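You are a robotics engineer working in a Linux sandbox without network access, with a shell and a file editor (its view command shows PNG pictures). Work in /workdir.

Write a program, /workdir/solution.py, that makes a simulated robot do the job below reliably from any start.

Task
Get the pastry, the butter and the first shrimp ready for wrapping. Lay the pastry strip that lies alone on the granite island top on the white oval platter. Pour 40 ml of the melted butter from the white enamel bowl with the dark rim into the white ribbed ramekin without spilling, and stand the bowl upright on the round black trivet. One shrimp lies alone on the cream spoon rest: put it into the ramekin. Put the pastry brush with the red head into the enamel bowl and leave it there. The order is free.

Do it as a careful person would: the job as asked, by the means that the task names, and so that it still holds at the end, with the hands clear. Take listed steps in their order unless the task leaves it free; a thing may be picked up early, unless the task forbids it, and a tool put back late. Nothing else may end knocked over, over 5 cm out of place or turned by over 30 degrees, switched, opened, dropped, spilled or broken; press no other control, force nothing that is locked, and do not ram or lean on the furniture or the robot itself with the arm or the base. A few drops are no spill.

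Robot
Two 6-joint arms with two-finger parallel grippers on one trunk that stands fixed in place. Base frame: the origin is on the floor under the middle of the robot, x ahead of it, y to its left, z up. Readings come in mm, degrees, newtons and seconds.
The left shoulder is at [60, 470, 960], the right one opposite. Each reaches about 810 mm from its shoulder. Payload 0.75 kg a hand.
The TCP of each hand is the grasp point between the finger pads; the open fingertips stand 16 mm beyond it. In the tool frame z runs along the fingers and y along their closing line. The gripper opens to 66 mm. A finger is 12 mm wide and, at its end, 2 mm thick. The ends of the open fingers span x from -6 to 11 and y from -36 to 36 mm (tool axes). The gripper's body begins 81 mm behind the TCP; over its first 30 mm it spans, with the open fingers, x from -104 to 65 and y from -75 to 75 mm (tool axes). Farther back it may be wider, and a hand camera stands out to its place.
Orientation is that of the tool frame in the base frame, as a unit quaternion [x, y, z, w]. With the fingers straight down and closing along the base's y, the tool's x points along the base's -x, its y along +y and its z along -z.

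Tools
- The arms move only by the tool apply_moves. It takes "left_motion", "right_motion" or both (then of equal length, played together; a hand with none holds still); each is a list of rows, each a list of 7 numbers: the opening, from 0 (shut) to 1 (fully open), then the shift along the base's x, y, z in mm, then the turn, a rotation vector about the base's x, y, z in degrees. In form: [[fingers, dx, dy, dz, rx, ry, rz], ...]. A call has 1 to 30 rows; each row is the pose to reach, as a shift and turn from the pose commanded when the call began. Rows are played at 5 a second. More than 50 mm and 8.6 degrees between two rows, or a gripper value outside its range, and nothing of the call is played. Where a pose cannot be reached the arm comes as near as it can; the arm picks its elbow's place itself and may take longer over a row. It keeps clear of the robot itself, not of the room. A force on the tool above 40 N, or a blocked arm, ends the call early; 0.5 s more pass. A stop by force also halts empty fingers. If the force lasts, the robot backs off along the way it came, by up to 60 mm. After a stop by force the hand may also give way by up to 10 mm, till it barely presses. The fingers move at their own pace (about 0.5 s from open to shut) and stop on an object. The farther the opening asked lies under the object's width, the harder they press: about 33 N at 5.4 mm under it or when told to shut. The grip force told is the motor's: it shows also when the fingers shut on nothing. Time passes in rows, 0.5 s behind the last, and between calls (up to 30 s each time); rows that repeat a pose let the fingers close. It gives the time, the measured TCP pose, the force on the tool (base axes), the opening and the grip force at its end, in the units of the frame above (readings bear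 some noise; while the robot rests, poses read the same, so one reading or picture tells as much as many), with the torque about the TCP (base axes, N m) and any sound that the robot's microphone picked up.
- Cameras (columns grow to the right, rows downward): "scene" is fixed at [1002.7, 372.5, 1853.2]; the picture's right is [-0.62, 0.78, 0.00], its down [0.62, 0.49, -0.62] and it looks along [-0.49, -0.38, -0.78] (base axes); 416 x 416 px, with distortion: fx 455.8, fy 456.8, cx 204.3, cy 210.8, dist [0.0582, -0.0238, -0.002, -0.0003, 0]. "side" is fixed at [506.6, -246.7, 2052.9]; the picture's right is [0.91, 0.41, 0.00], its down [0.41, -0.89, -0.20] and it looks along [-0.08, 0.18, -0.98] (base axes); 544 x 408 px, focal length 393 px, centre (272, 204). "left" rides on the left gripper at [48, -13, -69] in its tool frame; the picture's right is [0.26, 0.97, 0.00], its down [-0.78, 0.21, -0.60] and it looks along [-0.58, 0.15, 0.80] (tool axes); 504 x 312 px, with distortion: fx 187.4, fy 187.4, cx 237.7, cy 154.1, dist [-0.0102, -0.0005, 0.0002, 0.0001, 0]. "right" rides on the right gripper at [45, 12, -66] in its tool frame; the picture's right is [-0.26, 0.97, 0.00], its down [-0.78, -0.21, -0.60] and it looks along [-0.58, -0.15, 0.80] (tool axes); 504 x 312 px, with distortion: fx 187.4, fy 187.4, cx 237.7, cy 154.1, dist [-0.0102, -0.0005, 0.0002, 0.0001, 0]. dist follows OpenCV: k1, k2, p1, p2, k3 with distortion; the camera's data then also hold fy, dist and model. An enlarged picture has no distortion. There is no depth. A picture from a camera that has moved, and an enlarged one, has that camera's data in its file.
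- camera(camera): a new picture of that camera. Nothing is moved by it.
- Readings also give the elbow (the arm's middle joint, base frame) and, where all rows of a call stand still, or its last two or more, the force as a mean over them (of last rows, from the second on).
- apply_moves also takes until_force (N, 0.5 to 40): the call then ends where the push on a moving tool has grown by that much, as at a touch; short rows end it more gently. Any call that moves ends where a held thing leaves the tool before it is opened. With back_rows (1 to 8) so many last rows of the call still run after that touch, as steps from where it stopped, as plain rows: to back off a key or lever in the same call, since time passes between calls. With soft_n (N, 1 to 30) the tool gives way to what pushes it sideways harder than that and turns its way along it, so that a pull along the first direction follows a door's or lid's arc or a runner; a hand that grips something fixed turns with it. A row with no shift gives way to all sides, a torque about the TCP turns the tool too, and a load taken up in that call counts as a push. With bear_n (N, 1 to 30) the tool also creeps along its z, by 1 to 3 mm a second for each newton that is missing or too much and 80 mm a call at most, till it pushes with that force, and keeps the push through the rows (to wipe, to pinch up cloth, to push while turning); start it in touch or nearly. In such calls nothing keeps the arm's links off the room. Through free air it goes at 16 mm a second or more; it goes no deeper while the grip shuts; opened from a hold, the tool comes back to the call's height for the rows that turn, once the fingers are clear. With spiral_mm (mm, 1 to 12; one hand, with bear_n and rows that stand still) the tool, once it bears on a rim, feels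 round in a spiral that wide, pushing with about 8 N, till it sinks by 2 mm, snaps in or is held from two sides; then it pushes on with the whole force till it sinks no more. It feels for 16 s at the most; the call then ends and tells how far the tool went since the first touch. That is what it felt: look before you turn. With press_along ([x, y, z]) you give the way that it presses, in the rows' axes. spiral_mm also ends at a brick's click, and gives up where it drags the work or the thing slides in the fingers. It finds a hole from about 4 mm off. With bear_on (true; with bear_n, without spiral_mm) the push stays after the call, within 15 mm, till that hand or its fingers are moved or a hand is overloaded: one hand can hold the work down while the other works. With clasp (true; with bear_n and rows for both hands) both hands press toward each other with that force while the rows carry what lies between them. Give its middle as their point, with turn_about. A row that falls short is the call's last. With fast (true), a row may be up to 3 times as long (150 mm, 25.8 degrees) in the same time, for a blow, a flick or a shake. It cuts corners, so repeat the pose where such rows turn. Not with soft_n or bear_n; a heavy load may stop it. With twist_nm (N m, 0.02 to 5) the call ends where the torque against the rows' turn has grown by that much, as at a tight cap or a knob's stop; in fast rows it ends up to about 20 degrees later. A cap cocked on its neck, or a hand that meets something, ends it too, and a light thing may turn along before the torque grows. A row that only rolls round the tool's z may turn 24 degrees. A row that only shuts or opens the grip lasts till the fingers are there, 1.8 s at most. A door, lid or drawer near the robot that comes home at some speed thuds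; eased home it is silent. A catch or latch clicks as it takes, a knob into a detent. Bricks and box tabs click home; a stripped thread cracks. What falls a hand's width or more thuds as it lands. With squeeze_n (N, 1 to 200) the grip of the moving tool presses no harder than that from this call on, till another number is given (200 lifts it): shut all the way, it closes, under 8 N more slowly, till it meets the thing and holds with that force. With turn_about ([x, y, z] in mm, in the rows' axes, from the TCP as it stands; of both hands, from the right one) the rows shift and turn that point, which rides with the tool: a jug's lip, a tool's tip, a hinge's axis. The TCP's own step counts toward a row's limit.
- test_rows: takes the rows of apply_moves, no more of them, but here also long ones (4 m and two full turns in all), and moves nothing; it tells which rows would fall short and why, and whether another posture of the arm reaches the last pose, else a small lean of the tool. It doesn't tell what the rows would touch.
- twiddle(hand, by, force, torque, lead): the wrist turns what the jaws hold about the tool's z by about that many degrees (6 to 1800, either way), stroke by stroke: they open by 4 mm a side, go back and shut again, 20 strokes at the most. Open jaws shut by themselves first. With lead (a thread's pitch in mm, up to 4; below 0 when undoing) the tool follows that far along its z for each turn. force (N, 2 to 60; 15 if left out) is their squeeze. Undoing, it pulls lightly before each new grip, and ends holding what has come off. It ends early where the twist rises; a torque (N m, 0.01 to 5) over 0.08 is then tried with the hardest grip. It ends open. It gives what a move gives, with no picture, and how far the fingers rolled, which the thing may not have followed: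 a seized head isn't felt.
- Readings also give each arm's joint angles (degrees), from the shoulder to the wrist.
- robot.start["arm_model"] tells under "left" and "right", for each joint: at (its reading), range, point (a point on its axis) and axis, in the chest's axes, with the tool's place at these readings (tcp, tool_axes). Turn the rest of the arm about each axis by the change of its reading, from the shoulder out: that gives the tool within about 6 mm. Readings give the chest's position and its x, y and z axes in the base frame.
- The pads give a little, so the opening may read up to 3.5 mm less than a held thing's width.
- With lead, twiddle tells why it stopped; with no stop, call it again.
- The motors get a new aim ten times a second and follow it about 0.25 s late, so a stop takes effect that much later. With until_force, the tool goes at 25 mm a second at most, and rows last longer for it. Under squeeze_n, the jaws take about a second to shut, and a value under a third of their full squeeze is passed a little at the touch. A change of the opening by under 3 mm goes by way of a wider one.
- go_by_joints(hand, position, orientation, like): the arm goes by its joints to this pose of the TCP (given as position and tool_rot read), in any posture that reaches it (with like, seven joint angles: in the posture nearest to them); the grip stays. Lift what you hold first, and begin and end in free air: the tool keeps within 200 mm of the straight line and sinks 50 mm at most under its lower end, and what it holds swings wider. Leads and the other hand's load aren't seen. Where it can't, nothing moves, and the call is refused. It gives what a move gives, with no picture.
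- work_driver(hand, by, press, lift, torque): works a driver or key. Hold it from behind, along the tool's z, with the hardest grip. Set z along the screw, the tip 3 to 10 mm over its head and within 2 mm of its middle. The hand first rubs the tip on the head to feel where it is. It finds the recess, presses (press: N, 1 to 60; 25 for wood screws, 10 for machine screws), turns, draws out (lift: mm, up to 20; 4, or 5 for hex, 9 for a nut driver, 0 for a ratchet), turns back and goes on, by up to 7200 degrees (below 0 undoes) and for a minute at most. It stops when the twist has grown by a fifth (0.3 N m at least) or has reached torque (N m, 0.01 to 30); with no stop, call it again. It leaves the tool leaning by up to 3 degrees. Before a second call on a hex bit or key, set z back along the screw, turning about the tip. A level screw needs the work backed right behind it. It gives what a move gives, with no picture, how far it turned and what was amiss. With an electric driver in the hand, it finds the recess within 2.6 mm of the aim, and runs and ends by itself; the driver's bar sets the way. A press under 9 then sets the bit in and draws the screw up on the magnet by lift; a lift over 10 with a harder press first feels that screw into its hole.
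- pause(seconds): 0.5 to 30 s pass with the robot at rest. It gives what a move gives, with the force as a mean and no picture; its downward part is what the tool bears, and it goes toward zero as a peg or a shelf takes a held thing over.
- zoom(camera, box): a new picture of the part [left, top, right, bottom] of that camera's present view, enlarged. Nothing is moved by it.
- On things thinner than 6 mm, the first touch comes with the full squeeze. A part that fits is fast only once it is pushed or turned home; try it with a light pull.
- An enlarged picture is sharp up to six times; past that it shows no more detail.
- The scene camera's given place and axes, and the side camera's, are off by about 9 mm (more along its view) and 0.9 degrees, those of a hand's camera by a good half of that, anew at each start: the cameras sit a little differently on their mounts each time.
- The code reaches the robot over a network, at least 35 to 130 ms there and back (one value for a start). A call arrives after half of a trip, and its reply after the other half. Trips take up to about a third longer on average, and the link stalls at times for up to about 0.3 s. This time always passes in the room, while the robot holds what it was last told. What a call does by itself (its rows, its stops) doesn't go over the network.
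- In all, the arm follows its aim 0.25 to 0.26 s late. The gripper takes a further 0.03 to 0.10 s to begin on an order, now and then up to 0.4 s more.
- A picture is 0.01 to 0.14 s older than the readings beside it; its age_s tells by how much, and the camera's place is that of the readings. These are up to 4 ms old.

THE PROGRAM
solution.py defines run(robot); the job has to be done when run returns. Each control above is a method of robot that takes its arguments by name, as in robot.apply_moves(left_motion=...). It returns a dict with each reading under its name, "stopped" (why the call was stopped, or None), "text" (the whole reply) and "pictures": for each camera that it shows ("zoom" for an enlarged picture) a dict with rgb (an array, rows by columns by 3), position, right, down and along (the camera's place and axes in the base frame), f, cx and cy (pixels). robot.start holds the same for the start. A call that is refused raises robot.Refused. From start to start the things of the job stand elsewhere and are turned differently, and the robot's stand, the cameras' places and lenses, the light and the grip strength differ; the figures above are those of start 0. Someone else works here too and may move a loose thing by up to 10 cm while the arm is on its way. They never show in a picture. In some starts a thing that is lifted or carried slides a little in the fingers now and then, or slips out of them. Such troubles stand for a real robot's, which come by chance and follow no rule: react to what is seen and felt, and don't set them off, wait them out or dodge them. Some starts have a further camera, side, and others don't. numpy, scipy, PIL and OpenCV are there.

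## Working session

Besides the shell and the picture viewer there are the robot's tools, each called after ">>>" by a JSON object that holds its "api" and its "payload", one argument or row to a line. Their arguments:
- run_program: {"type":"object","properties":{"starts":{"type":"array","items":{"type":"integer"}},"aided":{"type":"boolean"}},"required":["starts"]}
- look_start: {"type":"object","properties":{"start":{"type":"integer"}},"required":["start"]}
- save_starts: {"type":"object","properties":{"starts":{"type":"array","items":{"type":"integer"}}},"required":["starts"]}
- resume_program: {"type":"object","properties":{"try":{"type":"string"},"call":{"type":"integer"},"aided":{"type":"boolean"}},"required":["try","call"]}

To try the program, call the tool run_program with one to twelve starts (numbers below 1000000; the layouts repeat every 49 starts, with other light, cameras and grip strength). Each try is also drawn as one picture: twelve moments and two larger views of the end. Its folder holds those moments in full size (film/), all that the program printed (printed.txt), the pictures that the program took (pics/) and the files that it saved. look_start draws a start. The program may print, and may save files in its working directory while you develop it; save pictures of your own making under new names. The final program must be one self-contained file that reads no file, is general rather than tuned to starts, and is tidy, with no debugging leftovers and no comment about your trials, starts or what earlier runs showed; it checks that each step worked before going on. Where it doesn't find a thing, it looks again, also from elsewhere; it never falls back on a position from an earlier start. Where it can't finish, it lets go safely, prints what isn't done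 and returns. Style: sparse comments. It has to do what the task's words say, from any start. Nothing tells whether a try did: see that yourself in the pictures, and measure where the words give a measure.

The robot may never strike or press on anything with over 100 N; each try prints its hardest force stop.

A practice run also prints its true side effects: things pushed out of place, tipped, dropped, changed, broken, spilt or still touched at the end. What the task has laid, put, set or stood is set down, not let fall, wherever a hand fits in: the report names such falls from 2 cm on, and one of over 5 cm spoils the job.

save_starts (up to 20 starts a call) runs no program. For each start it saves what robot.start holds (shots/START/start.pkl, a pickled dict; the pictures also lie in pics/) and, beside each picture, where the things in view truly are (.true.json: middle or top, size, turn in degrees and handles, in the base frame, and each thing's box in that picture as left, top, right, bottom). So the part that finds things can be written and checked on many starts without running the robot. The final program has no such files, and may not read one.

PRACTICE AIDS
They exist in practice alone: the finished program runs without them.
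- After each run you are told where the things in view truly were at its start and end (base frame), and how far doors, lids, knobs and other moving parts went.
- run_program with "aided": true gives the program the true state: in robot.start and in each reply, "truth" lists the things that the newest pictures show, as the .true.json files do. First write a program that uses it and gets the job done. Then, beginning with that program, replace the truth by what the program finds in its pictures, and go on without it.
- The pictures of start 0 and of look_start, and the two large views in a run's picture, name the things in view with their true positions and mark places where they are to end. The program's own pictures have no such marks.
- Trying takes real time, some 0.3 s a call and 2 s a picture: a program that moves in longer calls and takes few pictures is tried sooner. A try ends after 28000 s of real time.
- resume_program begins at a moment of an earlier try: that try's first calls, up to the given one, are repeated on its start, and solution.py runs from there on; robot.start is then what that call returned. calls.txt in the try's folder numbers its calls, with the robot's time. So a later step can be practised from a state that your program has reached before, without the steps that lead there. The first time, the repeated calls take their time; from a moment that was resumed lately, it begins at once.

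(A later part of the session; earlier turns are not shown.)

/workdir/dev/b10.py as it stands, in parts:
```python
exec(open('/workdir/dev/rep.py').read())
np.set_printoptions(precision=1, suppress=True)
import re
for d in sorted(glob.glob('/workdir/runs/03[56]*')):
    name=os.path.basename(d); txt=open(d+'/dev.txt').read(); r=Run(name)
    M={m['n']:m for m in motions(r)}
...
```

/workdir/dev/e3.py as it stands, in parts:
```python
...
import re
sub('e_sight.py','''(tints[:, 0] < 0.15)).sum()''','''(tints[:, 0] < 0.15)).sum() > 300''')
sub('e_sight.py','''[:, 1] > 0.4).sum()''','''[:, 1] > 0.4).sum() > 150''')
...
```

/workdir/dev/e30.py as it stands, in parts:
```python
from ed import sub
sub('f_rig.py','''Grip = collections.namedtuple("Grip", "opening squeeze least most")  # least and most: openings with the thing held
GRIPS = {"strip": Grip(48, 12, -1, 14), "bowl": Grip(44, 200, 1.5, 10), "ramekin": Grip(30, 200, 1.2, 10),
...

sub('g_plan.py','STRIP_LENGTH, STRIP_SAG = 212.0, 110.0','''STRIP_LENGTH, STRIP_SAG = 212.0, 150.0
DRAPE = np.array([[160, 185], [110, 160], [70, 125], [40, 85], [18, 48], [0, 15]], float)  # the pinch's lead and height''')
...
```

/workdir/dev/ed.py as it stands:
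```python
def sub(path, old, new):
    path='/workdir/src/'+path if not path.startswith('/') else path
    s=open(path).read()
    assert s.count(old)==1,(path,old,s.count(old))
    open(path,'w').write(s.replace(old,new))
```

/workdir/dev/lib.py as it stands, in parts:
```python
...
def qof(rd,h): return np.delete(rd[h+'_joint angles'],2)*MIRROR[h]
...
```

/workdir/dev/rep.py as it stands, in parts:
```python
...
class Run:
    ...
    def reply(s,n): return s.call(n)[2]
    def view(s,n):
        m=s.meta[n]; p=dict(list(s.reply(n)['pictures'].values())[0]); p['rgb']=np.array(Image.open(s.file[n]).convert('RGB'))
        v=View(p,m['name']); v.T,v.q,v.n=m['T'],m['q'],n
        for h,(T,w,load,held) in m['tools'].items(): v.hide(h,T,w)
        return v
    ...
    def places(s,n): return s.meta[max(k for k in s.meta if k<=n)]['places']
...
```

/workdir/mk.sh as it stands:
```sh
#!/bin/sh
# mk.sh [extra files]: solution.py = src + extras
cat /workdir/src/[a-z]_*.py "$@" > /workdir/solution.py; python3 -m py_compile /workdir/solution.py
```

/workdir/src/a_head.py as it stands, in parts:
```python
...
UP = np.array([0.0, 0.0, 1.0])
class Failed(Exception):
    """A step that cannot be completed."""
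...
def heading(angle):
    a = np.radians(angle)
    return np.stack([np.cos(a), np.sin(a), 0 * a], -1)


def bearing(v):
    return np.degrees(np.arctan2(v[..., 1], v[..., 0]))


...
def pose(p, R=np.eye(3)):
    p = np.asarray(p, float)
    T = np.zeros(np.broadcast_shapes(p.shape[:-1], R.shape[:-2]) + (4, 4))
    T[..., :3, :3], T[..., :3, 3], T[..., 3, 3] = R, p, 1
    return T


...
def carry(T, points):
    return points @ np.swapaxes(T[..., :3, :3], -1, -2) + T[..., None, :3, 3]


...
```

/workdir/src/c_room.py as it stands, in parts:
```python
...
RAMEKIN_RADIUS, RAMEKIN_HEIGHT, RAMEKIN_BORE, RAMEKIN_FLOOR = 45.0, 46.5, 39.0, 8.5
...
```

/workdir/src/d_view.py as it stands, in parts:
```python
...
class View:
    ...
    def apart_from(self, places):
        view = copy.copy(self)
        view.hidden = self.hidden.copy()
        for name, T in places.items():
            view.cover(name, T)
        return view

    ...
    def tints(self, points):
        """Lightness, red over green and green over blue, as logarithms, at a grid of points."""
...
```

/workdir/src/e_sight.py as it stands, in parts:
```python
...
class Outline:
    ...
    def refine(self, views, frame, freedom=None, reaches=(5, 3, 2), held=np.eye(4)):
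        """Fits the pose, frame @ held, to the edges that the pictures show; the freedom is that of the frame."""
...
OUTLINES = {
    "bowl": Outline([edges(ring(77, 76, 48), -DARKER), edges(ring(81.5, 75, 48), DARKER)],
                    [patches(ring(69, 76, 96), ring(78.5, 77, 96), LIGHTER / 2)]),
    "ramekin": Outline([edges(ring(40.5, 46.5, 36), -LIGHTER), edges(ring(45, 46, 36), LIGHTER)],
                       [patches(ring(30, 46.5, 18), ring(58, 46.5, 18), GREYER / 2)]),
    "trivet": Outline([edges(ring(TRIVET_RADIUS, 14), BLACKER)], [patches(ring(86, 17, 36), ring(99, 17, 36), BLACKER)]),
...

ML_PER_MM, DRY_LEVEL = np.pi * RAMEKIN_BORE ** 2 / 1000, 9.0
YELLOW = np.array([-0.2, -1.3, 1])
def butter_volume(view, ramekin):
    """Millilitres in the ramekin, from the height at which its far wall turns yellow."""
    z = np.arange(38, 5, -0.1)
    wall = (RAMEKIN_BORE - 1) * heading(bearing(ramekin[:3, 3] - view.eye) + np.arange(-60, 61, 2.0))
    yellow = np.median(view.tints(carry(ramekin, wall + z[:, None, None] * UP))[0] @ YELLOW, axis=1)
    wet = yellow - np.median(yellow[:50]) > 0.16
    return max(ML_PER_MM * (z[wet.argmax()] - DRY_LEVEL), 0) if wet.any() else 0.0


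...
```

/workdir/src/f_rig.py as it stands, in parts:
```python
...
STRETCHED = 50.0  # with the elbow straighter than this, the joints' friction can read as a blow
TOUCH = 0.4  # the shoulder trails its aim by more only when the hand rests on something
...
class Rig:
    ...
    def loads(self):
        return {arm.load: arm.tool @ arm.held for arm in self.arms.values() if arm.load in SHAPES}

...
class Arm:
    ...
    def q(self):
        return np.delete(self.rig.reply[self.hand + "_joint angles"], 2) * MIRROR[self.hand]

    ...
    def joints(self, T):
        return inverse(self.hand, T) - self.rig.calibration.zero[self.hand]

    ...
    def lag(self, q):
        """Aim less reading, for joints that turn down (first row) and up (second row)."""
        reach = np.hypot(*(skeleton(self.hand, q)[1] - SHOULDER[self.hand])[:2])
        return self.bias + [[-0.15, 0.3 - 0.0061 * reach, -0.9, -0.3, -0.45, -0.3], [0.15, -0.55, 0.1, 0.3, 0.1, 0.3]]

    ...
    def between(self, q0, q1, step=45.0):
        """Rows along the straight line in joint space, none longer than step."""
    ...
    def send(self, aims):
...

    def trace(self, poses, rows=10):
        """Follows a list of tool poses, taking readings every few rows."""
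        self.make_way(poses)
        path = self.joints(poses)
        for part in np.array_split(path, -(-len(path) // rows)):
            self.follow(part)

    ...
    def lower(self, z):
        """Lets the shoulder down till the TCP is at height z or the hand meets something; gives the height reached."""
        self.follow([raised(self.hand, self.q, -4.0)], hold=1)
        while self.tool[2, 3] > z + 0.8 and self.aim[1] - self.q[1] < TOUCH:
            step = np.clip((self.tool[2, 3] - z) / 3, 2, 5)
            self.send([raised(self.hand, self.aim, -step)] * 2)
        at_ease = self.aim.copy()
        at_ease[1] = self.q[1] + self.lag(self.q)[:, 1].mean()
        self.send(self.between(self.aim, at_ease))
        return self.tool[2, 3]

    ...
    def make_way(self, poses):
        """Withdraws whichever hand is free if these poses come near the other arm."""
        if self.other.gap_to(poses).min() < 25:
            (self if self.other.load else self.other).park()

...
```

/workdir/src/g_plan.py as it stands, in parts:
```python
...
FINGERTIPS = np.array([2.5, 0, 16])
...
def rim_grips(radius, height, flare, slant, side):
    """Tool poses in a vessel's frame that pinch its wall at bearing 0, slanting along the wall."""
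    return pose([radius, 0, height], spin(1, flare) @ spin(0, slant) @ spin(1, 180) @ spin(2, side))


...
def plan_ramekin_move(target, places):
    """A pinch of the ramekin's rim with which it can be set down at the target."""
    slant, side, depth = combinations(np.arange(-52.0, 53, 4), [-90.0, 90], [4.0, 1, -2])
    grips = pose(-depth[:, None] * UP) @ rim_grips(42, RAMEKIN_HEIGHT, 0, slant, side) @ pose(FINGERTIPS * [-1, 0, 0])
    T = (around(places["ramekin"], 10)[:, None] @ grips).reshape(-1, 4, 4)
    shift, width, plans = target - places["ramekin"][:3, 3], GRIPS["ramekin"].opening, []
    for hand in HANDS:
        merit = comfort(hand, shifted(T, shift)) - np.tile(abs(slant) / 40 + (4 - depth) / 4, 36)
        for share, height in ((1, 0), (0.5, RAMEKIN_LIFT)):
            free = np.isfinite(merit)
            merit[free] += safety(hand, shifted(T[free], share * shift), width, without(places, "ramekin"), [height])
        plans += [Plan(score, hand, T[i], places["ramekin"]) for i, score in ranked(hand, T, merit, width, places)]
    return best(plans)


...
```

View /tmp/a.png

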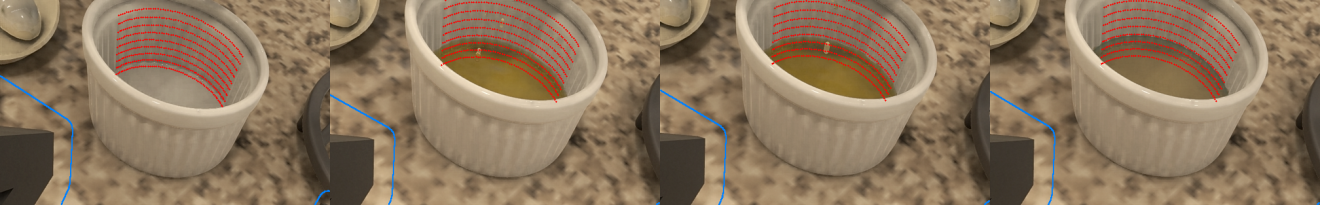

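```bash
cd /workdir; cp -r src old/src8; cat > /tmp/e.py <<'E'
from ed import sub
sub('e_sight.py','''    yellow = np.median(view.tints(carry(ramekin, wall + z[:, None, None] * UP))[0] @ YELLOW, axis=1)
    wet = yellow - np.median(yellow[:50]) > 0.16
    return max(ML_PER_MM * (z[wet.argmax()] - DRY_LEVEL), 0) if wet.any() else 0.0
''','''    tints, shown = view.tints(carry(ramekin, wall + z[:, None, None] * UP))
    seen = shown.mean(1) > 0.3
    if not seen[(z > DRY_LEVEL) & (z < 29)].all():
        raise Failed("the butter cannot be seen")
    yellow = np.nanmedian(np.where(shown, tints @ YELLOW, np.nan)[seen], axis=1)
    wet = (yellow - np.median(yellow[:50]) > 0.16) & (z[seen] < 29)
    return max(ML_PER_MM * (z[seen][wet.argmax()] - DRY_LEVEL), 0) if wet.any() else 0.0
''')
sub('f_rig.py','''        at_ease = self.aim.copy()
        at_ease[1] = self.q[1] + self.lag(self.q)[:, 1].mean()
        self.send(self.between(self.aim, at_ease))
''','''        if self.aim[1] - self.q[1] >= TOUCH:
            at_ease = self.aim.copy()
            at_ease[1] = self.q[1] + self.lag(self.q)[:, 1].mean()
            self.send(self.between(self.aim, at_ease))
''')
sub('f_rig.py','''    def trace(self, poses, rows=10):
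        """Follows a list of tool poses, taking readings every few rows."""
        self.make_way(poses)
        path = self.joints(poses)
''','''    def trace(self, poses):
        """Follows tool poses, taking readings every few rows; short legs keep a stretched arm's ramekin low."""
        self.make_way(poses)
        path = self.joints(poses)
        rows = 2 if self.load == "ramekin" and path[:, 2].min() < STRETCHED else 10
''')
sub('g_plan.py','''    grips = pose(-depth[:, None] * UP) @ rim_grips(42, RAMEKIN_HEIGHT, 0, slant, side) @ pose(FINGERTIPS * [-1, 0, 0])
''','''    ahead = (FINGERTIPS[2] * np.sin(np.radians(slant)) - depth * np.tan(np.radians(slant))) / 2  # the pads' middle
    grips = pose(-np.c_[0 * depth, ahead, depth]) @ rim_grips(42, RAMEKIN_HEIGHT, 0, slant, side)
    grips = grips @ pose(FINGERTIPS * [-1, 0, 0])
''')
E
cd dev; python3 -c "import sys; sys.path.insert(0,'.'); exec(open('/tmp/e.py').read())"; cd ..; grep -n "trace(" src/*; ./mk.sh dev/log.py
cat > /tmp/m2.py <<'E'
exec(open('/workdir/dev/rep.py').read())
import re
r=Run('036_start69')
for n in (254,260,275,293,299): print(n, qof(r.reply(n),'left'))
for d in sorted(glob.glob('/workdir/runs/03[56]*')):
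    name=os.path.basename(d); txt=open(d+'/dev.txt').read(); r=Run(name); out=[]
    ms=list(re.finditer(r'\[\s*(\d+)\s+[\d.]+\]\s+measure\(\w+\) -> None ([\d.]+)',txt))
    for m in ms[:1]+ms[-3:]:
        n=int(m.group(1)); v=r.view(n)
        ram=OUTLINES["ramekin"].refine([v.apart_from(r.loads(n))], r.places(n)['ramekin'], [4, 4, 0, 0, 0, 0], (8, 5, 3, 2))
        z = np.arange(38, 5, -0.1)
        wall = (RAMEKIN_BORE - 1) * heading(bearing(ram[:3, 3] - v.eye) + np.arange(-60, 61, 2.0))
        s=v.tints(carry(ram, wall + z[:, None, None] * UP))[1].mean(1)
        try: b=f"{butter_volume(v,ram):.1f}"
        except Failed: b='X'
        out.append(f"{m.group(2)}>{b}({s[0]:.1f},{s[90:].min():.1f})")
    print(name,*out)
E
python3 /tmp/m2.py
```

```text
src/f_rig.py:265:    def trace(self, poses):
src/f_rig.py:277:        self.trace(blend(self.tool, T, np.arange(1, count + 1) / count))Traceback (most recent call last):
  File "/tmp/m2.py", line 4, in <module>
    for n in (254,260,275,293,299): print(n, qof(r.reply(n),'left'))
                                             ~~~^^^^^^^^^^^^^^^^^^^
  File "<string>", line 6, in qof
KeyError: 'left_joint angles'
```

```bash
cd /workdir; sed -i "s/for n in (254,260,275,293,299): print(n, qof(r.reply(n),'left'))/for n in range(247,300):\n    if 'left_position' in r.reply(n) and n%4==0: print(n, qof(r.reply(n),'left'))/" /tmp/m2.py; python3 /tmp/m2.py; sed -n 260,280p src/f_rig.py
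```

```text
256 [-32.   17.4  98.4 -72.5  25.5 -93.1]
260 [-31.9  17.4  98.5 -72.5  25.6 -93.1]
268 [-31.9  17.5  98.5 -72.5  25.6 -93.1]
272 [-31.9  17.5  98.6 -72.5  25.6 -93.1]
280 [-31.8  17.6  98.6 -72.5  25.7 -93.1]
284 [-31.8  17.6  98.6 -72.5  25.7 -93.1]
292 [-31.8  17.7  98.6 -72.4  25.7 -93.1]
296 [-31.8  17.7  98.6 -72.4  25.7 -93.1]
035_start1017 0.0>0.0(1.0,1.0) 33.0>33.0(1.0,1.0) 37.7>37.7(1.0,1.0) 39.2>39.2(1.0,1.0)
035_start1019 0.0>0.0(1.0,1.0) 33.4>33.4(1.0,1.0) 36.8>36.8(1.0,1.0) 39.2>39.2(1.0,1.0)
035_start1020 0.0>0.0(1.0,1.0) 35.4>35.4(1.0,1.0) 39.7>39.7(1.0,1.0) 42.0>42.0(1.0,1.0)
035_start1021 0.0>0.0(1.0,1.0) 35.8>35.8(1.0,1.0) 37.7>37.7(1.0,1.0) 41.6>41.6(1.0,1.0)
035_start1022 0.0>0.0(1.0,1.0) 33.4>33.4(1.0,1.0) 36.3>36.3(1.0,1.0) 40.1>40.1(1.0,1.0)
035_start1023 0.0>0.0(1.0,1.0) 32.5>32.5(1.0,1.0) 36.3>36.3(1.0,1.0) 39.2>39.2(1.0,1.0)
035_start1024 0.0>0.0(1.0,1.0) 35.4>35.4(1.0,1.0) 37.3>37.3(1.0,1.0) 40.1>40.1(1.0,1.0)
035_start1025 0.0>0.0(1.0,1.0) 35.8>35.8(1.0,1.0) 39.7>39.7(1.0,1.0) 41.6>41.6(1.0,1.0)
035_start1026 0.0>0.0(1.0,1.0) 34.9>34.9(1.0,1.0) 39.2>39.2(1.0,1.0) 39.2>39.2(1.0,1.0)
035_start1027 0.0>0.0(1.0,1.0) 33.9>33.9(1.0,1.0) 36.3>36.3(1.0,1.0) 40.6>40.6(1.0,1.0)
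035_start1028 0.0>0.0(1.0,1.0) 33.0>33.0(1.0,1.0) 36.3>36.3(1.0,1.0) 40.1>40.1(1.0,1.0)
035_start980 0.0>0.0(1.0,1.0) 0.0>0.0(1.0,1.0)
036_start1015 0.0>0.0(1.0,1.0) 32.5>32.5(1.0,1.0) 42.5>42.5(1.0,1.0) 41.1>41.1(1.0,1.0)
036_start147 0.0>0.0(1.0,1.0) 32.5>32.5(1.0,1.0) 36.3>36.3(1.0,1.0) 39.2>39.2(1.0,1.0)
036_start167 0.0>0.0(1.0,1.0) 34.4>34.4(1.0,1.0) 37.7>37.7(1.0,1.0) 40.6>40.6(1.0,1.0)
036_start49 0.0>0.0(1.0,1.0) 34.9>34.9(1.0,1.0) 39.7>39.7(1.0,1.0) 41.6>41.6(1.0,1.0)
036_start69 0.0>0.0(1.0,1.0) 34.9>35.4(0.5,1.0) 138.6>36.3(0.5,1.0) 138.6>41.6(0.5,1.0)
036_start980 0.0>0.0(1.0,1.0) 33.4>33.4(1.0,1.0) 38.2>38.2(1.0,1.0) 41.6>41.6(1.0,1.0)
    def settle(self, T, tolerance=1.3):
        for _ in range(3):
            if gap(self.tool, T) > tolerance:
                self.follow([self.joints(T)], hold=1)

    def trace(self, poses):
        """Follows tool poses, taking readings every few rows; short legs keep a stretched arm's ramekin low."""
        self.make_way(poses)
        path = self.joints(poses)
        rows = 2 if self.load == "ramekin" and path[:, 2].min() < STRETCHED else 10
        for part in np.array_split(path, -(-len(path) // rows)):
            self.follow(part)

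    def glide(self, T, step=8.0):
        """A straight move of the tool."""
        angle = np.linalg.norm(turn_between(self.tool[:3, :3], T[:3, :3]))
        count = int(max(np.linalg.norm(T[:3, 3] - self.tool[:3, 3]), 3 * angle) / step) + 1
        self.trace(blend(self.tool, T, np.arange(1, count + 1) / count))

    def move(self, q, step=35.0):
        self.follow(self.between(self.q, q, step))
```

```bash
cd /workdir; cat > /tmp/e.py <<'E'
from ed import sub
sub('e_sight.py','''    seen = shown.mean(1) > 0.3
    if not seen[(z > DRY_LEVEL) & (z < 29)].all():
        raise Failed("the butter cannot be seen")
''','''    seen = shown.mean(1) > 0.3
    if not seen[(z > DRY_LEVEL) & (z < HIGHEST_LEVEL)].all():
        raise Failed("the butter cannot be seen")
''')
sub('e_sight.py','& (z[seen] < 29)','& (z[seen] < HIGHEST_LEVEL)')
sub('e_sight.py','ML_PER_MM, DRY_LEVEL = np.pi * RAMEKIN_BORE ** 2 / 1000, 9.0','ML_PER_MM, DRY_LEVEL, HIGHEST_LEVEL = np.pi * RAMEKIN_BORE ** 2 / 1000, 9.0, 29.0')
E
cd dev; python3 -c "import sys; sys.path.insert(0,'.'); exec(open('/tmp/e.py').read())"; cd ..; ./mk.sh dev/log.py; cat dev/b5.py | head -30; (time python3 dev/b5.py 0 20 6 3 11 2>&1 | cut -c1-260) 2>&1 | tail -20
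```

```text
exec(open('/workdir/dev/lib.py').read())
from tools_tab import truth
exec(open('/workdir/dev/truthworld.py').read())
np.set_printoptions(precision=0)
def el(p,shift=np.zeros(3)): return -1 if p.pose is None else int(inverse(p.hand,shifted(p.pose,shift))[2])
def mv(t,P):
    d=t-P['ramekin'][:3,3]
    if not d.any(): return 'stay'
    p=plan_ramekin_move(t,P); P['ramekin']=pose(t); return f'move {t[:2]} {p.hand} {p.score:.1f} el {el(p)},{el(p,d)}'
for N in map(int,sys.argv[1:]):
    P=truth_places(truth(N)); S=P.pop('shrimp'); t0=time.time(); home=P['ramekin'][:3,3]
    a=plan_bowl_grasp(P).score; m=mv(room_for_pouring(P),P); p=plan_bowl_grasp(P)
    held=np.linalg.inv(p.pose)@p.place; s,yaw,way=plan_pour(p.hand,held,P); q=inverse(p.hand,pouring(P['ramekin'],yaw,way,np.array([25.,45]))@np.linalg.inv(held))[:,2]
    out=f'{N} {home[:2]} bowl {a:.1f} {m} -> {p.score:.1f} el {q} {time.time()-t0:.0f}s'
    if not os.environ.get('POUR'):
        P['bowl']=P['trivet']@pose([0,0,18]); P['shrimp']=S; m=mv(room_for_shrimp(P),P); p=plan_shrimp_grasp(shrimp_grasps(P),P)
        out+=f'\n     shrimp {m} -> {p.hand} {p.score:.1f} at {p.pose[:2,3]-S[:2,3]} el {el(p)}'; P.pop('shrimp')
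        if np.linalg.norm(P['ramekin'][:3,3]-home)>40: out+=' back '+mv(home,P)
    print(out,f'{time.time()-t0:.0f}s',flush=True)
0 [600.   0.] bowl -9.7 move [577. -23.] right -7.8 el 34,55 -> -1.3 el [54. 67.] 18s
     shrimp move [506.  47.] left -7.8 el 35,81 -> left -12.2 at [-17.  -9.] el 30 back move [600.   0.] left -7.9 el 80,34 27s
20 [600.   0.] bowl -9.7 move [577. -23.] right -8.3 el 34,55 -> -1.3 el [54. 67.] 18s
     shrimp stay -> left -18.4 at [-1. 23.] el 29 24s
6 [600. -50.] bowl -1.4 stay -> -1.4 el [55. 66.] 3s
     shrimp move [ 600. -175.] right -5.2 el 42,71 -> right -5.7 at [ -9. -17.] el 35 back move [600. -50.] right -5.4 el 71,42 16s
3 [550. -50.] bowl -1.1 stay -> -1.1 el [55. 67.] 3s
     shrimp move [ 550. -150.] right -3.0 el 49,72 -> right -2.7 at [-10. -16.] el 55 back move [550. -50.] right -3.2 el 72,49 25s
11 [ 550. -100.] bowl -1.1 stay -> -1.1 el [63. 79.] 3s
     shrimp move [493. -43.] right -1.5 el 52,54 -> right -2.3 at [  1. -10.] el 54 back move [ 550. -100.] right -1.4 el 56,53 22s

real	1m53.511s
user	1m52.564s
sys	0m0.554s
```

>>> {"api": "run_program", "payload": {
  "starts": [69,167,980,216,196,202,199,207],
  "aided": true
}}

```text
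start 69: the program ran to its end; ended at 641 s after 534 calls; force stops 4, the hardest at 40 N; side effects: none; picture: runs/037_start69/film.png
truly, at the start (base frame, mm): kataifi pastry strip middle [578.0, 101.0, 919.0]; serving platter middle [610.0, 250.0, 928.0], turned -90.0 degrees; white enamel bowl middle [623.0, -143.0, 953.0], turned 175.0 degrees; ramekin middle [600.0, 0.0, 937.0], turned -90.0 degrees; trivet middle [429.0, -101.0, 923.0], turned 89.0 degrees; peeled shrimp middle [684.0, 33.0, 932.0]; pastry brush middle [479.0, -301.0, 920.0], turned 18.0 degrees
truly, at the end (base frame, mm): kataifi pastry strip middle [605.0, 251.0, 926.0]; serving platter middle [610.0, 250.0, 928.0], turned -90.0 degrees; white enamel bowl middle [429.0, -101.0, 971.0], turned 158.0 degrees; ramekin middle [567.0, -14.0, 937.0], turned -92.0 degrees; trivet middle [429.0, -101.0, 923.0], turned 89.0 degrees; peeled shrimp middle [577.0, -13.0, 936.0]; pastry brush middle [452.0, -50.0, 1001.0], turned -108.0 degrees
t 640.6 calls 534 fails [] ml 39.2

start 167: the program ran to its end; ended at 664 s after 537 calls; force stops 3, the hardest at 40 N; side effects: none; picture: runs/037_start167/film.png
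truly, at the start (base frame, mm): kataifi pastry strip middle [578.0, 101.0, 919.0]; serving platter middle [610.0, 250.0, 928.0], turned -90.0 degrees; white enamel bowl middle [623.0, -143.0, 953.0], turned 175.0 degrees; ramekin middle [600.0, 0.0, 937.0], turned -90.0 degrees; trivet middle [429.0, -101.0, 923.0], turned 89.0 degrees; peeled shrimp middle [684.0, 33.0, 932.0]; pastry brush middle [479.0, -301.0, 920.0], turned 18.0 degrees
truly, at the end (base frame, mm): kataifi pastry strip middle [602.0, 251.0, 926.0]; serving platter middle [610.0, 250.0, 928.0], turned -90.0 degrees; white enamel bowl middle [441.0, -96.0, 971.0], turned -180.0 degrees; ramekin middle [562.0, -9.0, 937.0], turned -96.0 degrees; trivet middle [429.0, -101.0, 923.0], turned 89.0 degrees; peeled shrimp middle [572.0, -7.0, 936.0]; pastry brush middle [452.0, -37.0, 1003.0], turned -100.0 degrees
t 663.7 calls 537 fails [] ml 40.1

start 980: the program ran to its end; ended at 995 s after 781 calls; force stops 5, the hardest at 40 N; side effects: none; picture: runs/037_start980/film.png
truly, at the start (base frame, mm): kataifi pastry strip middle [578.0, 101.0, 919.0]; serving platter middle [610.0, 250.0, 928.0], turned -90.0 degrees; white enamel bowl middle [661.0, -208.0, 953.0], turned -174.0 degrees; ramekin middle [600.0, 0.0, 937.0], turned -90.0 degrees; trivet middle [425.0, -72.0, 923.0], turned -90.0 degrees; peeled shrimp middle [684.0, 33.0, 932.0]; pastry brush middle [589.0, -378.0, 920.0], turned 171.0 degrees
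truly, at the end (base frame, mm): kataifi pastry strip middle [606.0, 257.0, 926.0]; serving platter middle [610.0, 250.0, 928.0], turned -90.0 degrees; white enamel bowl middle [424.0, -73.0, 971.0], turned -173.0 degrees; ramekin middle [605.0, 1.0, 937.0], turned -101.0 degrees; trivet middle [425.0, -72.0, 923.0], turned -90.0 degrees; peeled shrimp middle [612.0, -3.0, 930.0]; pastry brush middle [435.0, -19.0, 1000.0], turned -100.0 degrees
t 994.5 calls 781 fails ['117 clings top 933.0', '123 clings top 933.0', '129 clings top 933.0', '204 move_ramekin: the ramekin has slipped', '680 approach: the brush has moved'] ml 43.0

start 216: the program ran to its end; ended at 1741 s after 1482 calls; force stops 2, the hardest at 40 N; side effects: spilled 110 ml or g; something was spilt; picture: runs/037_start216/film.png
truly, at the start (base frame, mm): kataifi pastry strip middle [578.0, 101.0, 919.0]; serving platter middle [610.0, 250.0, 928.0], turned -90.0 degrees; white enamel bowl middle [623.0, -143.0, 953.0], turned 175.0 degrees; ramekin middle [600.0, 0.0, 937.0], turned -90.0 degrees; trivet middle [429.0, -102.0, 923.0], turned 89.0 degrees; peeled shrimp middle [684.0, 33.0, 932.0]; pastry brush middle [479.0, -301.0, 920.0], turned 18.0 degrees
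truly, at the end (base frame, mm): kataifi pastry strip middle [599.0, 254.0, 926.0]; serving platter middle [610.0, 250.0, 928.0], turned -90.0 degrees; white enamel bowl middle [428.0, -100.0, 971.0], turned -136.0 degrees; ramekin middle [600.0, -1.0, 937.0], turned -75.0 degrees; trivet middle [429.0, -102.0, 923.0], turned 89.0 degrees; peeled shrimp middle [684.0, 33.0, 932.0]; pastry brush middle [434.0, -47.0, 1000.0], turned -90.0 degrees
Not done: pour the butter (the ramekin has moved).
Not done: put the shrimp into the ramekin (the rest cannot be found).
t 1741.3 calls 1482 fails ['275 measure: the ramekin has moved', '409 pour_butter: the bowl is empty', '442 measure: the ramekin has moved', '477 measure: the ramekin has moved', '514 measure: the ramekin has moved', '551 measure: the ramekin has moved', '581 approach: the bowl has slipped', '773 inspect: the rest cannot be found', '887 inspect: the rest cannot be found', '996 inspect: the rest cannot be found', '1099 inspect: the rest cannot be found', '1208 inspect: the rest cannot be found', '1323 inspect: the rest cannot be found'] ml 0.0

start 196: the program ran to its end; ended at 717 s after 559 calls; force stops 5, the hardest at 40 N; side effects: none; picture: runs/037_start196/film.png
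truly, at the start (base frame, mm): kataifi pastry strip middle [578.0, 101.0, 919.0]; serving platter middle [610.0, 250.0, 928.0], turned -90.0 degrees; white enamel bowl middle [661.0, -208.0, 953.0], turned -174.0 degrees; ramekin middle [600.0, 0.0, 937.0], turned -90.0 degrees; trivet middle [425.0, -72.0, 923.0], turned -90.0 degrees; peeled shrimp middle [684.0, 33.0, 932.0]; pastry brush middle [589.0, -378.0, 920.0], turned 171.0 degrees
truly, at the end (base frame, mm): kataifi pastry strip middle [628.0, 256.0, 926.0]; serving platter middle [610.0, 250.0, 928.0], turned -90.0 degrees; white enamel bowl middle [423.0, -72.0, 971.0], turned -167.0 degrees; ramekin middle [572.0, -19.0, 937.0], turned -91.0 degrees; trivet middle [425.0, -72.0, 923.0], turned -90.0 degrees; peeled shrimp middle [579.0, -21.0, 933.0]; pastry brush middle [425.0, -17.0, 1000.0], turned -90.0 degrees
t 717.1 calls 559 fails ['119 clings top 933.0', '125 clings top 933.0', '131 clings top 933.0'] ml 40.1

start 202: the program ran to its end; ended at 842 s after 674 calls; force stops 0; side effects: none; picture: runs/037_start202/film.png
truly, at the start (base frame, mm): kataifi pastry strip middle [578.0, 51.0, 919.0]; serving platter middle [610.0, 200.0, 928.0], turned -90.0 degrees; white enamel bowl middle [590.0, -200.0, 953.0], turned -90.0 degrees; ramekin middle [600.0, -50.0, 937.0], turned -90.0 degrees; trivet middle [425.0, -122.0, 923.0], turned -90.0 degrees; peeled shrimp middle [684.0, -17.0, 932.0]; pastry brush middle [599.0, -441.0, 920.0], turned -156.0 degrees
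truly, at the end (base frame, mm): kataifi pastry strip middle [604.0, 206.0, 926.0]; serving platter middle [610.0, 200.0, 928.0], turned -90.0 degrees; white enamel bowl middle [428.0, -121.0, 971.0], turned -91.0 degrees; ramekin middle [600.0, -51.0, 937.0], turned -89.0 degrees; trivet middle [425.0, -122.0, 923.0], turned -90.0 degrees; peeled shrimp middle [610.0, -46.0, 930.0]; pastry brush middle [435.0, -65.0, 1001.0], turned -100.0 degrees
t 842.1 calls 674 fails ['359 move_ramekin: the ramekin has slipped'] ml 39.2

start 199: the program ran to its end; ended at 788 s after 640 calls; force stops 0; side effects: none; picture: runs/037_start199/film.png
truly, at the start (base frame, mm): kataifi pastry strip middle [528.0, 51.0, 919.0]; serving platter middle [560.0, 200.0, 928.0], turned -90.0 degrees; white enamel bowl middle [540.0, -200.0, 953.0], turned -90.0 degrees; ramekin middle [550.0, -50.0, 937.0], turned -90.0 degrees; trivet middle [381.0, -108.0, 923.0], turned -180.0 degrees; peeled shrimp middle [634.0, -17.0, 932.0]; pastry brush middle [577.0, -420.0, 920.0], turned -125.0 degrees
truly, at the end (base frame, mm): kataifi pastry strip middle [573.0, 195.0, 927.0]; serving platter middle [560.0, 200.0, 928.0], turned -90.0 degrees; white enamel bowl middle [386.0, -106.0, 971.0], turned -95.0 degrees; ramekin middle [554.0, -51.0, 937.0], turned -92.0 degrees; trivet middle [381.0, -108.0, 923.0], turned -179.0 degrees; peeled shrimp middle [563.0, -44.0, 930.0]; pastry brush middle [391.0, -54.0, 999.0], turned -83.0 degrees; lemon middle [690.0, -710.0, 942.0], turned -60.0 degrees
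t 787.5 calls 640 fails ['530 put_brush: the brush has slipped'] ml 39.2

start 207: the program ran to its end; ended at 703 s after 604 calls; force stops 0; side effects: none; picture: runs/037_start207/film.png
truly, at the start (base frame, mm): kataifi pastry strip middle [528.0, 1.0, 919.0]; serving platter middle [560.0, 150.0, 928.0], turned -90.0 degrees; white enamel bowl middle [597.0, -296.0, 953.0], turned -82.0 degrees; ramekin middle [550.0, -100.0, 937.0], turned -90.0 degrees; trivet middle [391.0, -213.0, 923.0], turned -167.0 degrees; peeled shrimp middle [634.0, -67.0, 932.0]; pastry brush middle [552.0, -502.0, 920.0], turned 49.0 degrees
truly, at the end (base frame, mm): kataifi pastry strip middle [569.0, 156.0, 926.0]; serving platter middle [560.0, 150.0, 928.0], turned -90.0 degrees; white enamel bowl middle [390.0, -212.0, 971.0], turned -80.0 degrees; ramekin middle [553.0, -97.0, 937.0], turned -82.0 degrees; trivet middle [391.0, -213.0, 923.0], turned -167.0 degrees; peeled shrimp middle [564.0, -104.0, 930.0]; pastry brush middle [394.0, -161.0, 999.0], turned -91.0 degrees
t 703.0 calls 604 fails ['508 approach: the brush has moved'] ml 40.6
```

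```bash
cd /workdir; grep -n "" runs/037_start216/dev.txt | grep -v "point_camera\|set_fingers" | sed -n 1,125p | cut -c1-200 | awk 'NR<6 || NR>34'
```

```text
1:[ 31  25.2]  fit({..} views:le,ri,le,ri,le,ri,le,ri,le,ri,le,ri,le,ri) -> {..} {'left': 7, 'right': 7} 15s
2:[ 35  43.6]  find_board(<<run_path>.View object at 0x7f5e6c68fe30> [5.  0.2 0.2]) -> <[ 784. -244.  914.] x0 z0/0>  
3:[ 36  43.6]  find_board(<<run_path>.View object at 0x7f5e6c68fe30> [4.9 0.2 0.3]) -> <[ 772. -356.  914.] x0 z0/0>  
4:[ 46  43.6]  search(bowl views:sc,sc,sc,sc,si,si,si,si,le,ri,le,ri,le,ri,le,ri,le,ri,le,ri,le,ri,le,ri) -> ((<[ 622.1 -145.3  914. ] x0 z0/0>, 0.83))  
5:[ 46  43.6]  search(ramekin views:sc,sc,sc,sc,si,si,si,si,le,ri,le,ri,le,ri,le,ri,le,ri,le,ri,le,ri,le,ri) -> ((<[599.1  -2.1 914. ] x0 z0/0>, 0.89))  
47:[160 207.0]    room_for_pouring({..}) -> [575.6 -25.5 914. ]  16s
48:[160 207.0]    > move_ramekin([575.6 -25.5 914. ])
49:[160 207.0]      > take(ramekin Plan(-7.9 right <[558.6  12.  960.9] x60 z140/60> | <[599.   -2.2 914. ] x0 z0/0>))
52:[168 234.7]        stays(bowl views:sc,ri,le,si) -> True (0.59, 0.69) shift 0.0 
53:[168 234.7]        stays(ramekin views:sc,ri,le,si) -> True (0.94, 1.00) shift 0.0 
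54:[168 234.7]        stays(rest views:sc,ri,le,si) -> True (0.82, 1.00) shift 0.0 
55:[168 234.7]        stays(platter views:sc,ri,le,si) -> True (0.54, 0.58) shift 0.0 
56:[168 234.7]        stays(trivet views:sc,ri,le,si) -> True (0.69, 0.80) shift 0.0 
57:[176 241.8]        stays(bowl views:sc,ri,le,si) -> True (0.47, 0.55) shift 0.0 
58:[176 241.8]        stays(ramekin views:sc,ri,le,si) -> True (0.86, 0.93) shift 0.0 
59:[176 241.8]        stays(rest views:sc,ri,le,si) -> True (0.90, 1.00) shift 0.0 
60:[176 241.8]        stays(platter views:sc,ri,le,si) -> True (0.47, 0.47) shift 0.0 
61:[176 241.8]        stays(trivet views:sc,ri,le,si) -> True (0.55, 0.60) shift 0.0 
62:[176 241.8]        approach(right <[558.6  12.  960.9] x60 z140/60>) -> None err [1.6 0.1 0.4] <[559.9  11.8 986.2] x61 z138/59> w30.1 q[ 40.  49.  36.  17.  54. 152.] e[-0.1 -0.8  0.2  0.2 -0.1 -0
63:[183 249.5]        lower(right 960.89) -> 959.16 <[559.1  11.2 959.2] x60 z140/60> w30.1 q[ 40.  51.  37.  17.  54. 152.] e[-0.1 -0.6 -0.5  0.1 -0.1  0.1] F[-28.7, -22.6, -5.6] 
65:[184 250.9]      < take -> right  
66:[185 252.6]      STOPPED stopped in row 6 (right hand): the force on the tool passed its limit at 40 N (the readings are from after the stop); the commanded pose is now the measured one {'left': ([
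67:[189 258.1]      STOPPED stopped in row 5 (right hand): the force on the tool passed its limit at 40 N (the readings are from after the stop); the commanded pose is now the measured one {'left': ([
68:[205 278.5]      lower(right 953.66) -> 960.17 <[534.5 -11.5 960.2] x60 z140/59> w4.7 q[ 40.  40.  57.  19.  45. 148.] e[-0.3 -2.4  0.1  0.2 -0.2  0.2] F[10.0, 8.4, -1.5] 
71:[212 286.4]    inspect(trivet) -> <[ 428.3 -103.4  914. ] x0 z0/0> (0.83, 1.00) TRUE [429.0, -102.0, 923.0] 89.0 0 
73:[218 292.8]    inspect(ramekin) -> <[574.5 -25.3 914. ] x0 z0/0> (0.89, 1.00) TRUE [576.0, -24.0, 937.0] -91.0 0 
75:[224 297.7]    inspect(bowl) -> <[ 622.3 -144.9  914. ] x0 z0/0> (0.80, 1.00) TRUE [623.0, -143.0, 953.0] 175.0 0 
76:[224 297.7]    > take(bowl Plan(-1.3 right <[ 622.3 -218.3  974.4] x-11 z138/15> | <[ 622.3 -144.9  914. ] x-90 z0/0>))
79:[233 314.2]      stays(bowl views:sc,ri,le,si) -> True (0.73, 1.00) shift 0.0 
80:[233 314.2]      stays(brush views:sc,ri,le,si) -> True (0.60, 0.94) shift 0.0 
81:[241 320.6]      stays(bowl views:sc,ri,le,si) -> True (0.72, 1.00) shift 0.0 
82:[241 320.6]      stays(brush views:sc,ri,le,si) -> True (0.45, 0.92) shift 0.0 
83:[241 320.6]      approach(right <[ 622.3 -218.3  974.4] x-11 z138/15>) -> None err [0.8 1.8 3.4] <[ 622.1 -217.  1002.7] x-12 z136/16> w43.7 q[  26.   26.   76.  -12.   35. -144.] e[ 0.1 -3.   0.1 
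84:[250 330.3]      lower(right 974.40) -> 972.26 <[ 621.7 -215.8  972.3] x-10 z138/16> w43.7 q[  26.   28.   76.  -11.   35. -145.] e[ 0.1 -0.3 -0.2 -0.4 -0.   0.5] F[-6.5, -3.5, 1.7] 
86:[251 331.9]    < take -> right  
88:[258 348.4]    inspect(ramekin) -> <[574.8 -25.4 914. ] x0 z0/0> (0.94, 1.00) TRUE [576.0, -24.0, 937.0] -91.0 0 
89:[261 348.4]    regard(right) -> None (<[ 622.  -148.6  969.7] x-84 z6/-170>, (0.67, 0.83)) now <[ 622.  -148.6  969.7] x-84 z6/-170> held <[-46.7 -51.6  57.7] x77 z140/-22> TRUE [619.0, -147.0, 100
91:[267 357.3]    regard(right) -> None (<[655.5 -87.3 974.1] x-99 z12/122>, (0.11, 0.84)) now <[ 665.9 -101.8  987.2] x-102 z25/139> held <[-46.7 -51.6  57.7] x77 z140/-22> TRUE [658.0, -119.0, 971.0
92:[271 359.7]    regard(right) -> None (<[655.2 -98.4 981.8] x-100 z21/107>, (0.14, 0.85)) now <[ 668.  -103.4  993.3] x-103 z29/140> held <[-46.7 -51.6  57.7] x77 z140/-22> TRUE [659.0, -125.0, 975.
93:[272 359.7]    stays(ramekin views:le 12) -> True (0.75, 1.00) shift 8.7 
94:[272 359.7]    measure(left) -> None 0.0 ml tilt <[ 668.  -103.4  993.3] x-103 z29/140> TRUE [659.0, -125.0, 975.0] 162.0 47 
95:[275 363.4]    stays(ramekin views:le 12) -> False (0.07, 1.00) shift 3.1 
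96:[275 363.4]    FAILED in measure the ramekin has moved
97:[276 366.0]  > recover()
98:[290 376.0]    stays(ramekin views:sc,sc,sc,sc,si,si,si,si,le,ri) -> False (0.80, 0.91) shift 6.4 
99:[290 376.0]    search(ramekin views:sc,sc,sc,sc,si,si,si,si,le,ri) -> ((<[568.4 -24.7 914. ] x0 z0/0>, 0.80), (<[678.6  32.9 914. ] x0 z0/0>, 0.34))  
100:[290 376.0]    stays(rest views:sc,sc,sc,sc,si,si,si,si,le,ri) -> True (0.87, 1.00) shift 0.0 
101:[290 376.0]    stays(platter views:sc,sc,sc,sc,si,si,si,si,le,ri) -> True (1.00, 1.00) shift 0.0 
102:[290 376.0]    stays(trivet views:sc,sc,sc,sc,si,si,si,si,le,ri) -> True (0.66, 0.80) shift 0.0 
103:[290 376.0]    stays(brush views:sc,sc,sc,sc,si,si,si,si,le,ri) -> True (0.55, 0.56) shift 0.0 
104:[290 376.0]  > pour_butter()
106:[295 385.0]    inspect(ramekin) -> <[567.9 -24.4 914. ] x0 z0/0> (0.92, 1.00) TRUE [569.0, -23.0, 937.0] -96.0 0 
107:[298 385.0]    regard(right) -> None (<[654.9 -84.5 972.6] x-102 z6/151>, (0.12, 0.85)) now <[ 667. -104.  990.] x-102 z25/139> held <[-46.7 -51.6  57.7] x77 z140/-22> TRUE [657.0, -125.0, 971.0] 
109:[304 392.2]    regard(right) -> None (<[654.9 -75.8 973.1] x-89 z9/118>, (0.15, 0.83)) now <[671.7 -85.4 993.5] x-93 z25/150> held <[-46.7 -51.6  57.7] x77 z140/-22> TRUE [665.0, -108.0, 974.0] 17
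110:[308 394.6]    regard(right) -> None (<[663.1 -62.3 989. ] x-91 z12/162>, (0.15, 0.84)) now <[673.5 -84.9 994.9] x-93 z30/150> held <[-46.7 -51.6  57.7] x77 z140/-22> TRUE [669.0, -108.0, 976.0] 1
111:[309 394.6]    stays(ramekin views:le 12) -> True (0.84, 0.97) shift 4.6 
112:[309 394.6]    measure(left) -> None 0.0 ml tilt <[673.5 -84.9 994.9] x-93 z30/150> TRUE [669.0, -108.0, 976.0] 172.0 48 
113:[312 398.1]    stays(ramekin views:le 12) -> True (0.86, 0.96) shift 4.2 
114:[312 398.1]    measure(left) -> None 0.0 ml tilt <[674.8 -85.6 995.9] x-94 z34/151> TRUE [671.0, -110.0, 978.0] 173.0 50 
115:[315 400.9]    stays(ramekin views:le 12) -> True (0.81, 0.96) shift 4.5 
116:[315 400.9]    measure(left) -> None 0.0 ml tilt <[674.7 -85.6 997.3] x-94 z36/150> TRUE [672.0, -110.0, 980.0] 173.0 51 
117:[318 404.0]    stays(ramekin views:le 12) -> True (0.84, 0.96) shift 4.3 
118:[318 404.0]    measure(left) -> None 0.0 ml tilt <[ 675.5  -88.  1001.4] x-96 z38/150> TRUE [673.0, -113.0, 984.0] 173.0 53 
119:[321 407.0]    stays(ramekin views:le 12) -> True (0.83, 0.94) shift 4.0 
120:[321 407.0]    measure(left) -> None 0.0 ml tilt <[675.9 -87.1 998.6] x-96 z40/150> TRUE [658.0, -111.0, 977.0] 178.0 52 
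121:[324 410.1]    stays(ramekin views:le 12) -> True (0.82, 0.94) shift 4.2 
122:[324 410.1]    measure(left) -> None 0.0 ml tilt <[ 675.7  -87.6 1003. ] x-97 z41/150> TRUE [659.0, -112.0, 981.0] 177.0 52 
123:[327 413.2]    stays(ramekin views:le 12) -> True (0.82, 0.94) shift 4.1 
124:[327 413.2]    measure(left) -> None 0.0 ml tilt <[ 676.3  -86.6 1002.1] x-97 z44/150> TRUE [660.0, -112.0, 980.0] 178.0 54 
125:[330 416.0]    stays(ramekin views:le 12) -> True (0.80, 0.93) shift 4.2 
126:[330 416.0]    measure(left) -> None 0.0 ml tilt <[ 676.4  -86.2 1002.5] x-98 z45/150> TRUE [661.0, -112.0, 981.0] 179.0 55 
127:[333 418.9]    stays(ramekin views:le 12) -> True (0.79, 0.92) shift 4.2 
128:[333 418.9]    measure(left) -> None 0.0 ml tilt <[ 676.   -86.5 1003.7] x-99 z47/150> TRUE [661.0, -112.0, 982.0] 179.0 57 
129:[336 421.7]    stays(ramekin views:le 12) -> True (0.74, 0.91) shift 4.5 
130:[336 421.7]    measure(left) -> None 0.0 ml tilt <[ 675.3  -86.  1006.1] x-100 z49/150> TRUE [660.0, -111.0, 984.0] 180.0 58 
131:[339 424.6]    stays(ramekin views:le 12) -> True (0.74, 0.91) shift 4.5 
132:[339 424.6]    measure(left) -> None 0.0 ml tilt <[ 674.9  -86.  1004.3] x-100 z51/150> TRUE [660.0, -111.0, 983.0] -180.0 59 
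133:[342 427.5]    stays(ramekin views:le 12) -> True (0.73, 0.91) shift 4.5 
134:[342 427.5]    measure(left) -> None 0.0 ml tilt <[ 674.9  -84.9 1007. ] x-101 z53/150> TRUE [660.0, -110.0, 985.0] -179.0 60 
135:[345 430.4]    stays(ramekin views:le 12) -> True (0.78, 0.91) shift 3.8 
136:[345 430.4]    measure(left) -> None 0.0 ml tilt <[ 674.6  -86.1 1010.5] x-102 z55/150> TRUE [660.0, -111.0, 988.0] -179.0 61 
137:[348 433.2]    stays(ramekin views:le 12) -> True (0.78, 0.91) shift 3.9 
138:[348 433.2]    measure(left) -> None 0.0 ml tilt <[ 673.8  -86.6 1011.5] x-103 z57/150> TRUE [659.0, -112.0, 989.0] -178.0 62 
139:[351 436.1]    stays(ramekin views:le 12) -> True (0.77, 0.90) shift 3.9 
140:[351 436.1]    measure(left) -> None 0.0 ml tilt <[ 673.4  -85.6 1013.9] x-104 z59/150> TRUE [658.0, -110.0, 991.0] -178.0 63 
141:[354 438.9]    stays(ramekin views:le 12) -> True (0.74, 0.89) shift 4.2 
142:[354 438.9]    measure(left) -> None 0.0 ml tilt <[ 672.2  -84.8 1014.9] x-104 z61/150> TRUE [657.0, -110.0, 992.0] -178.0 64 
143:[357 441.8]    stays(ramekin views:le 12) -> True (0.72, 0.87) shift 4.2 
144:[357 441.8]    measure(left) -> None 0.0 ml tilt <[ 670.2  -83.6 1014.9] x-105 z63/150> TRUE [655.0, -109.0, 992.0] -177.0 65 
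145:[360 444.7]    stays(ramekin views:le 12) -> True (0.73, 0.88) shift 4.2 
146:[360 444.7]    measure(left) -> None 0.0 ml tilt <[ 669.7  -83.1 1019. ] x-106 z65/150> TRUE [655.0, -109.0, 996.0] -176.0 67 
147:[363 447.5]    stays(ramekin views:le 12) -> True (0.73, 0.88) shift 4.1 
148:[363 447.5]    measure(left) -> None 0.0 ml tilt <[ 668.4  -82.1 1022.5] x-107 z67/150> TRUE [654.0, -108.0, 999.0] -176.0 67 
149:[366 450.4]    stays(ramekin views:le 12) -> True (0.69, 0.82) shift 4.0 
150:[366 450.4]    measure(left) -> None 0.0 ml tilt <[ 667.6  -81.9 1023.5] x-108 z69/150> TRUE [652.0, -107.0, 999.0] -175.0 68 
151:[369 453.3]    stays(ramekin views:le 12) -> True (0.65, 0.79) shift 4.1 
```

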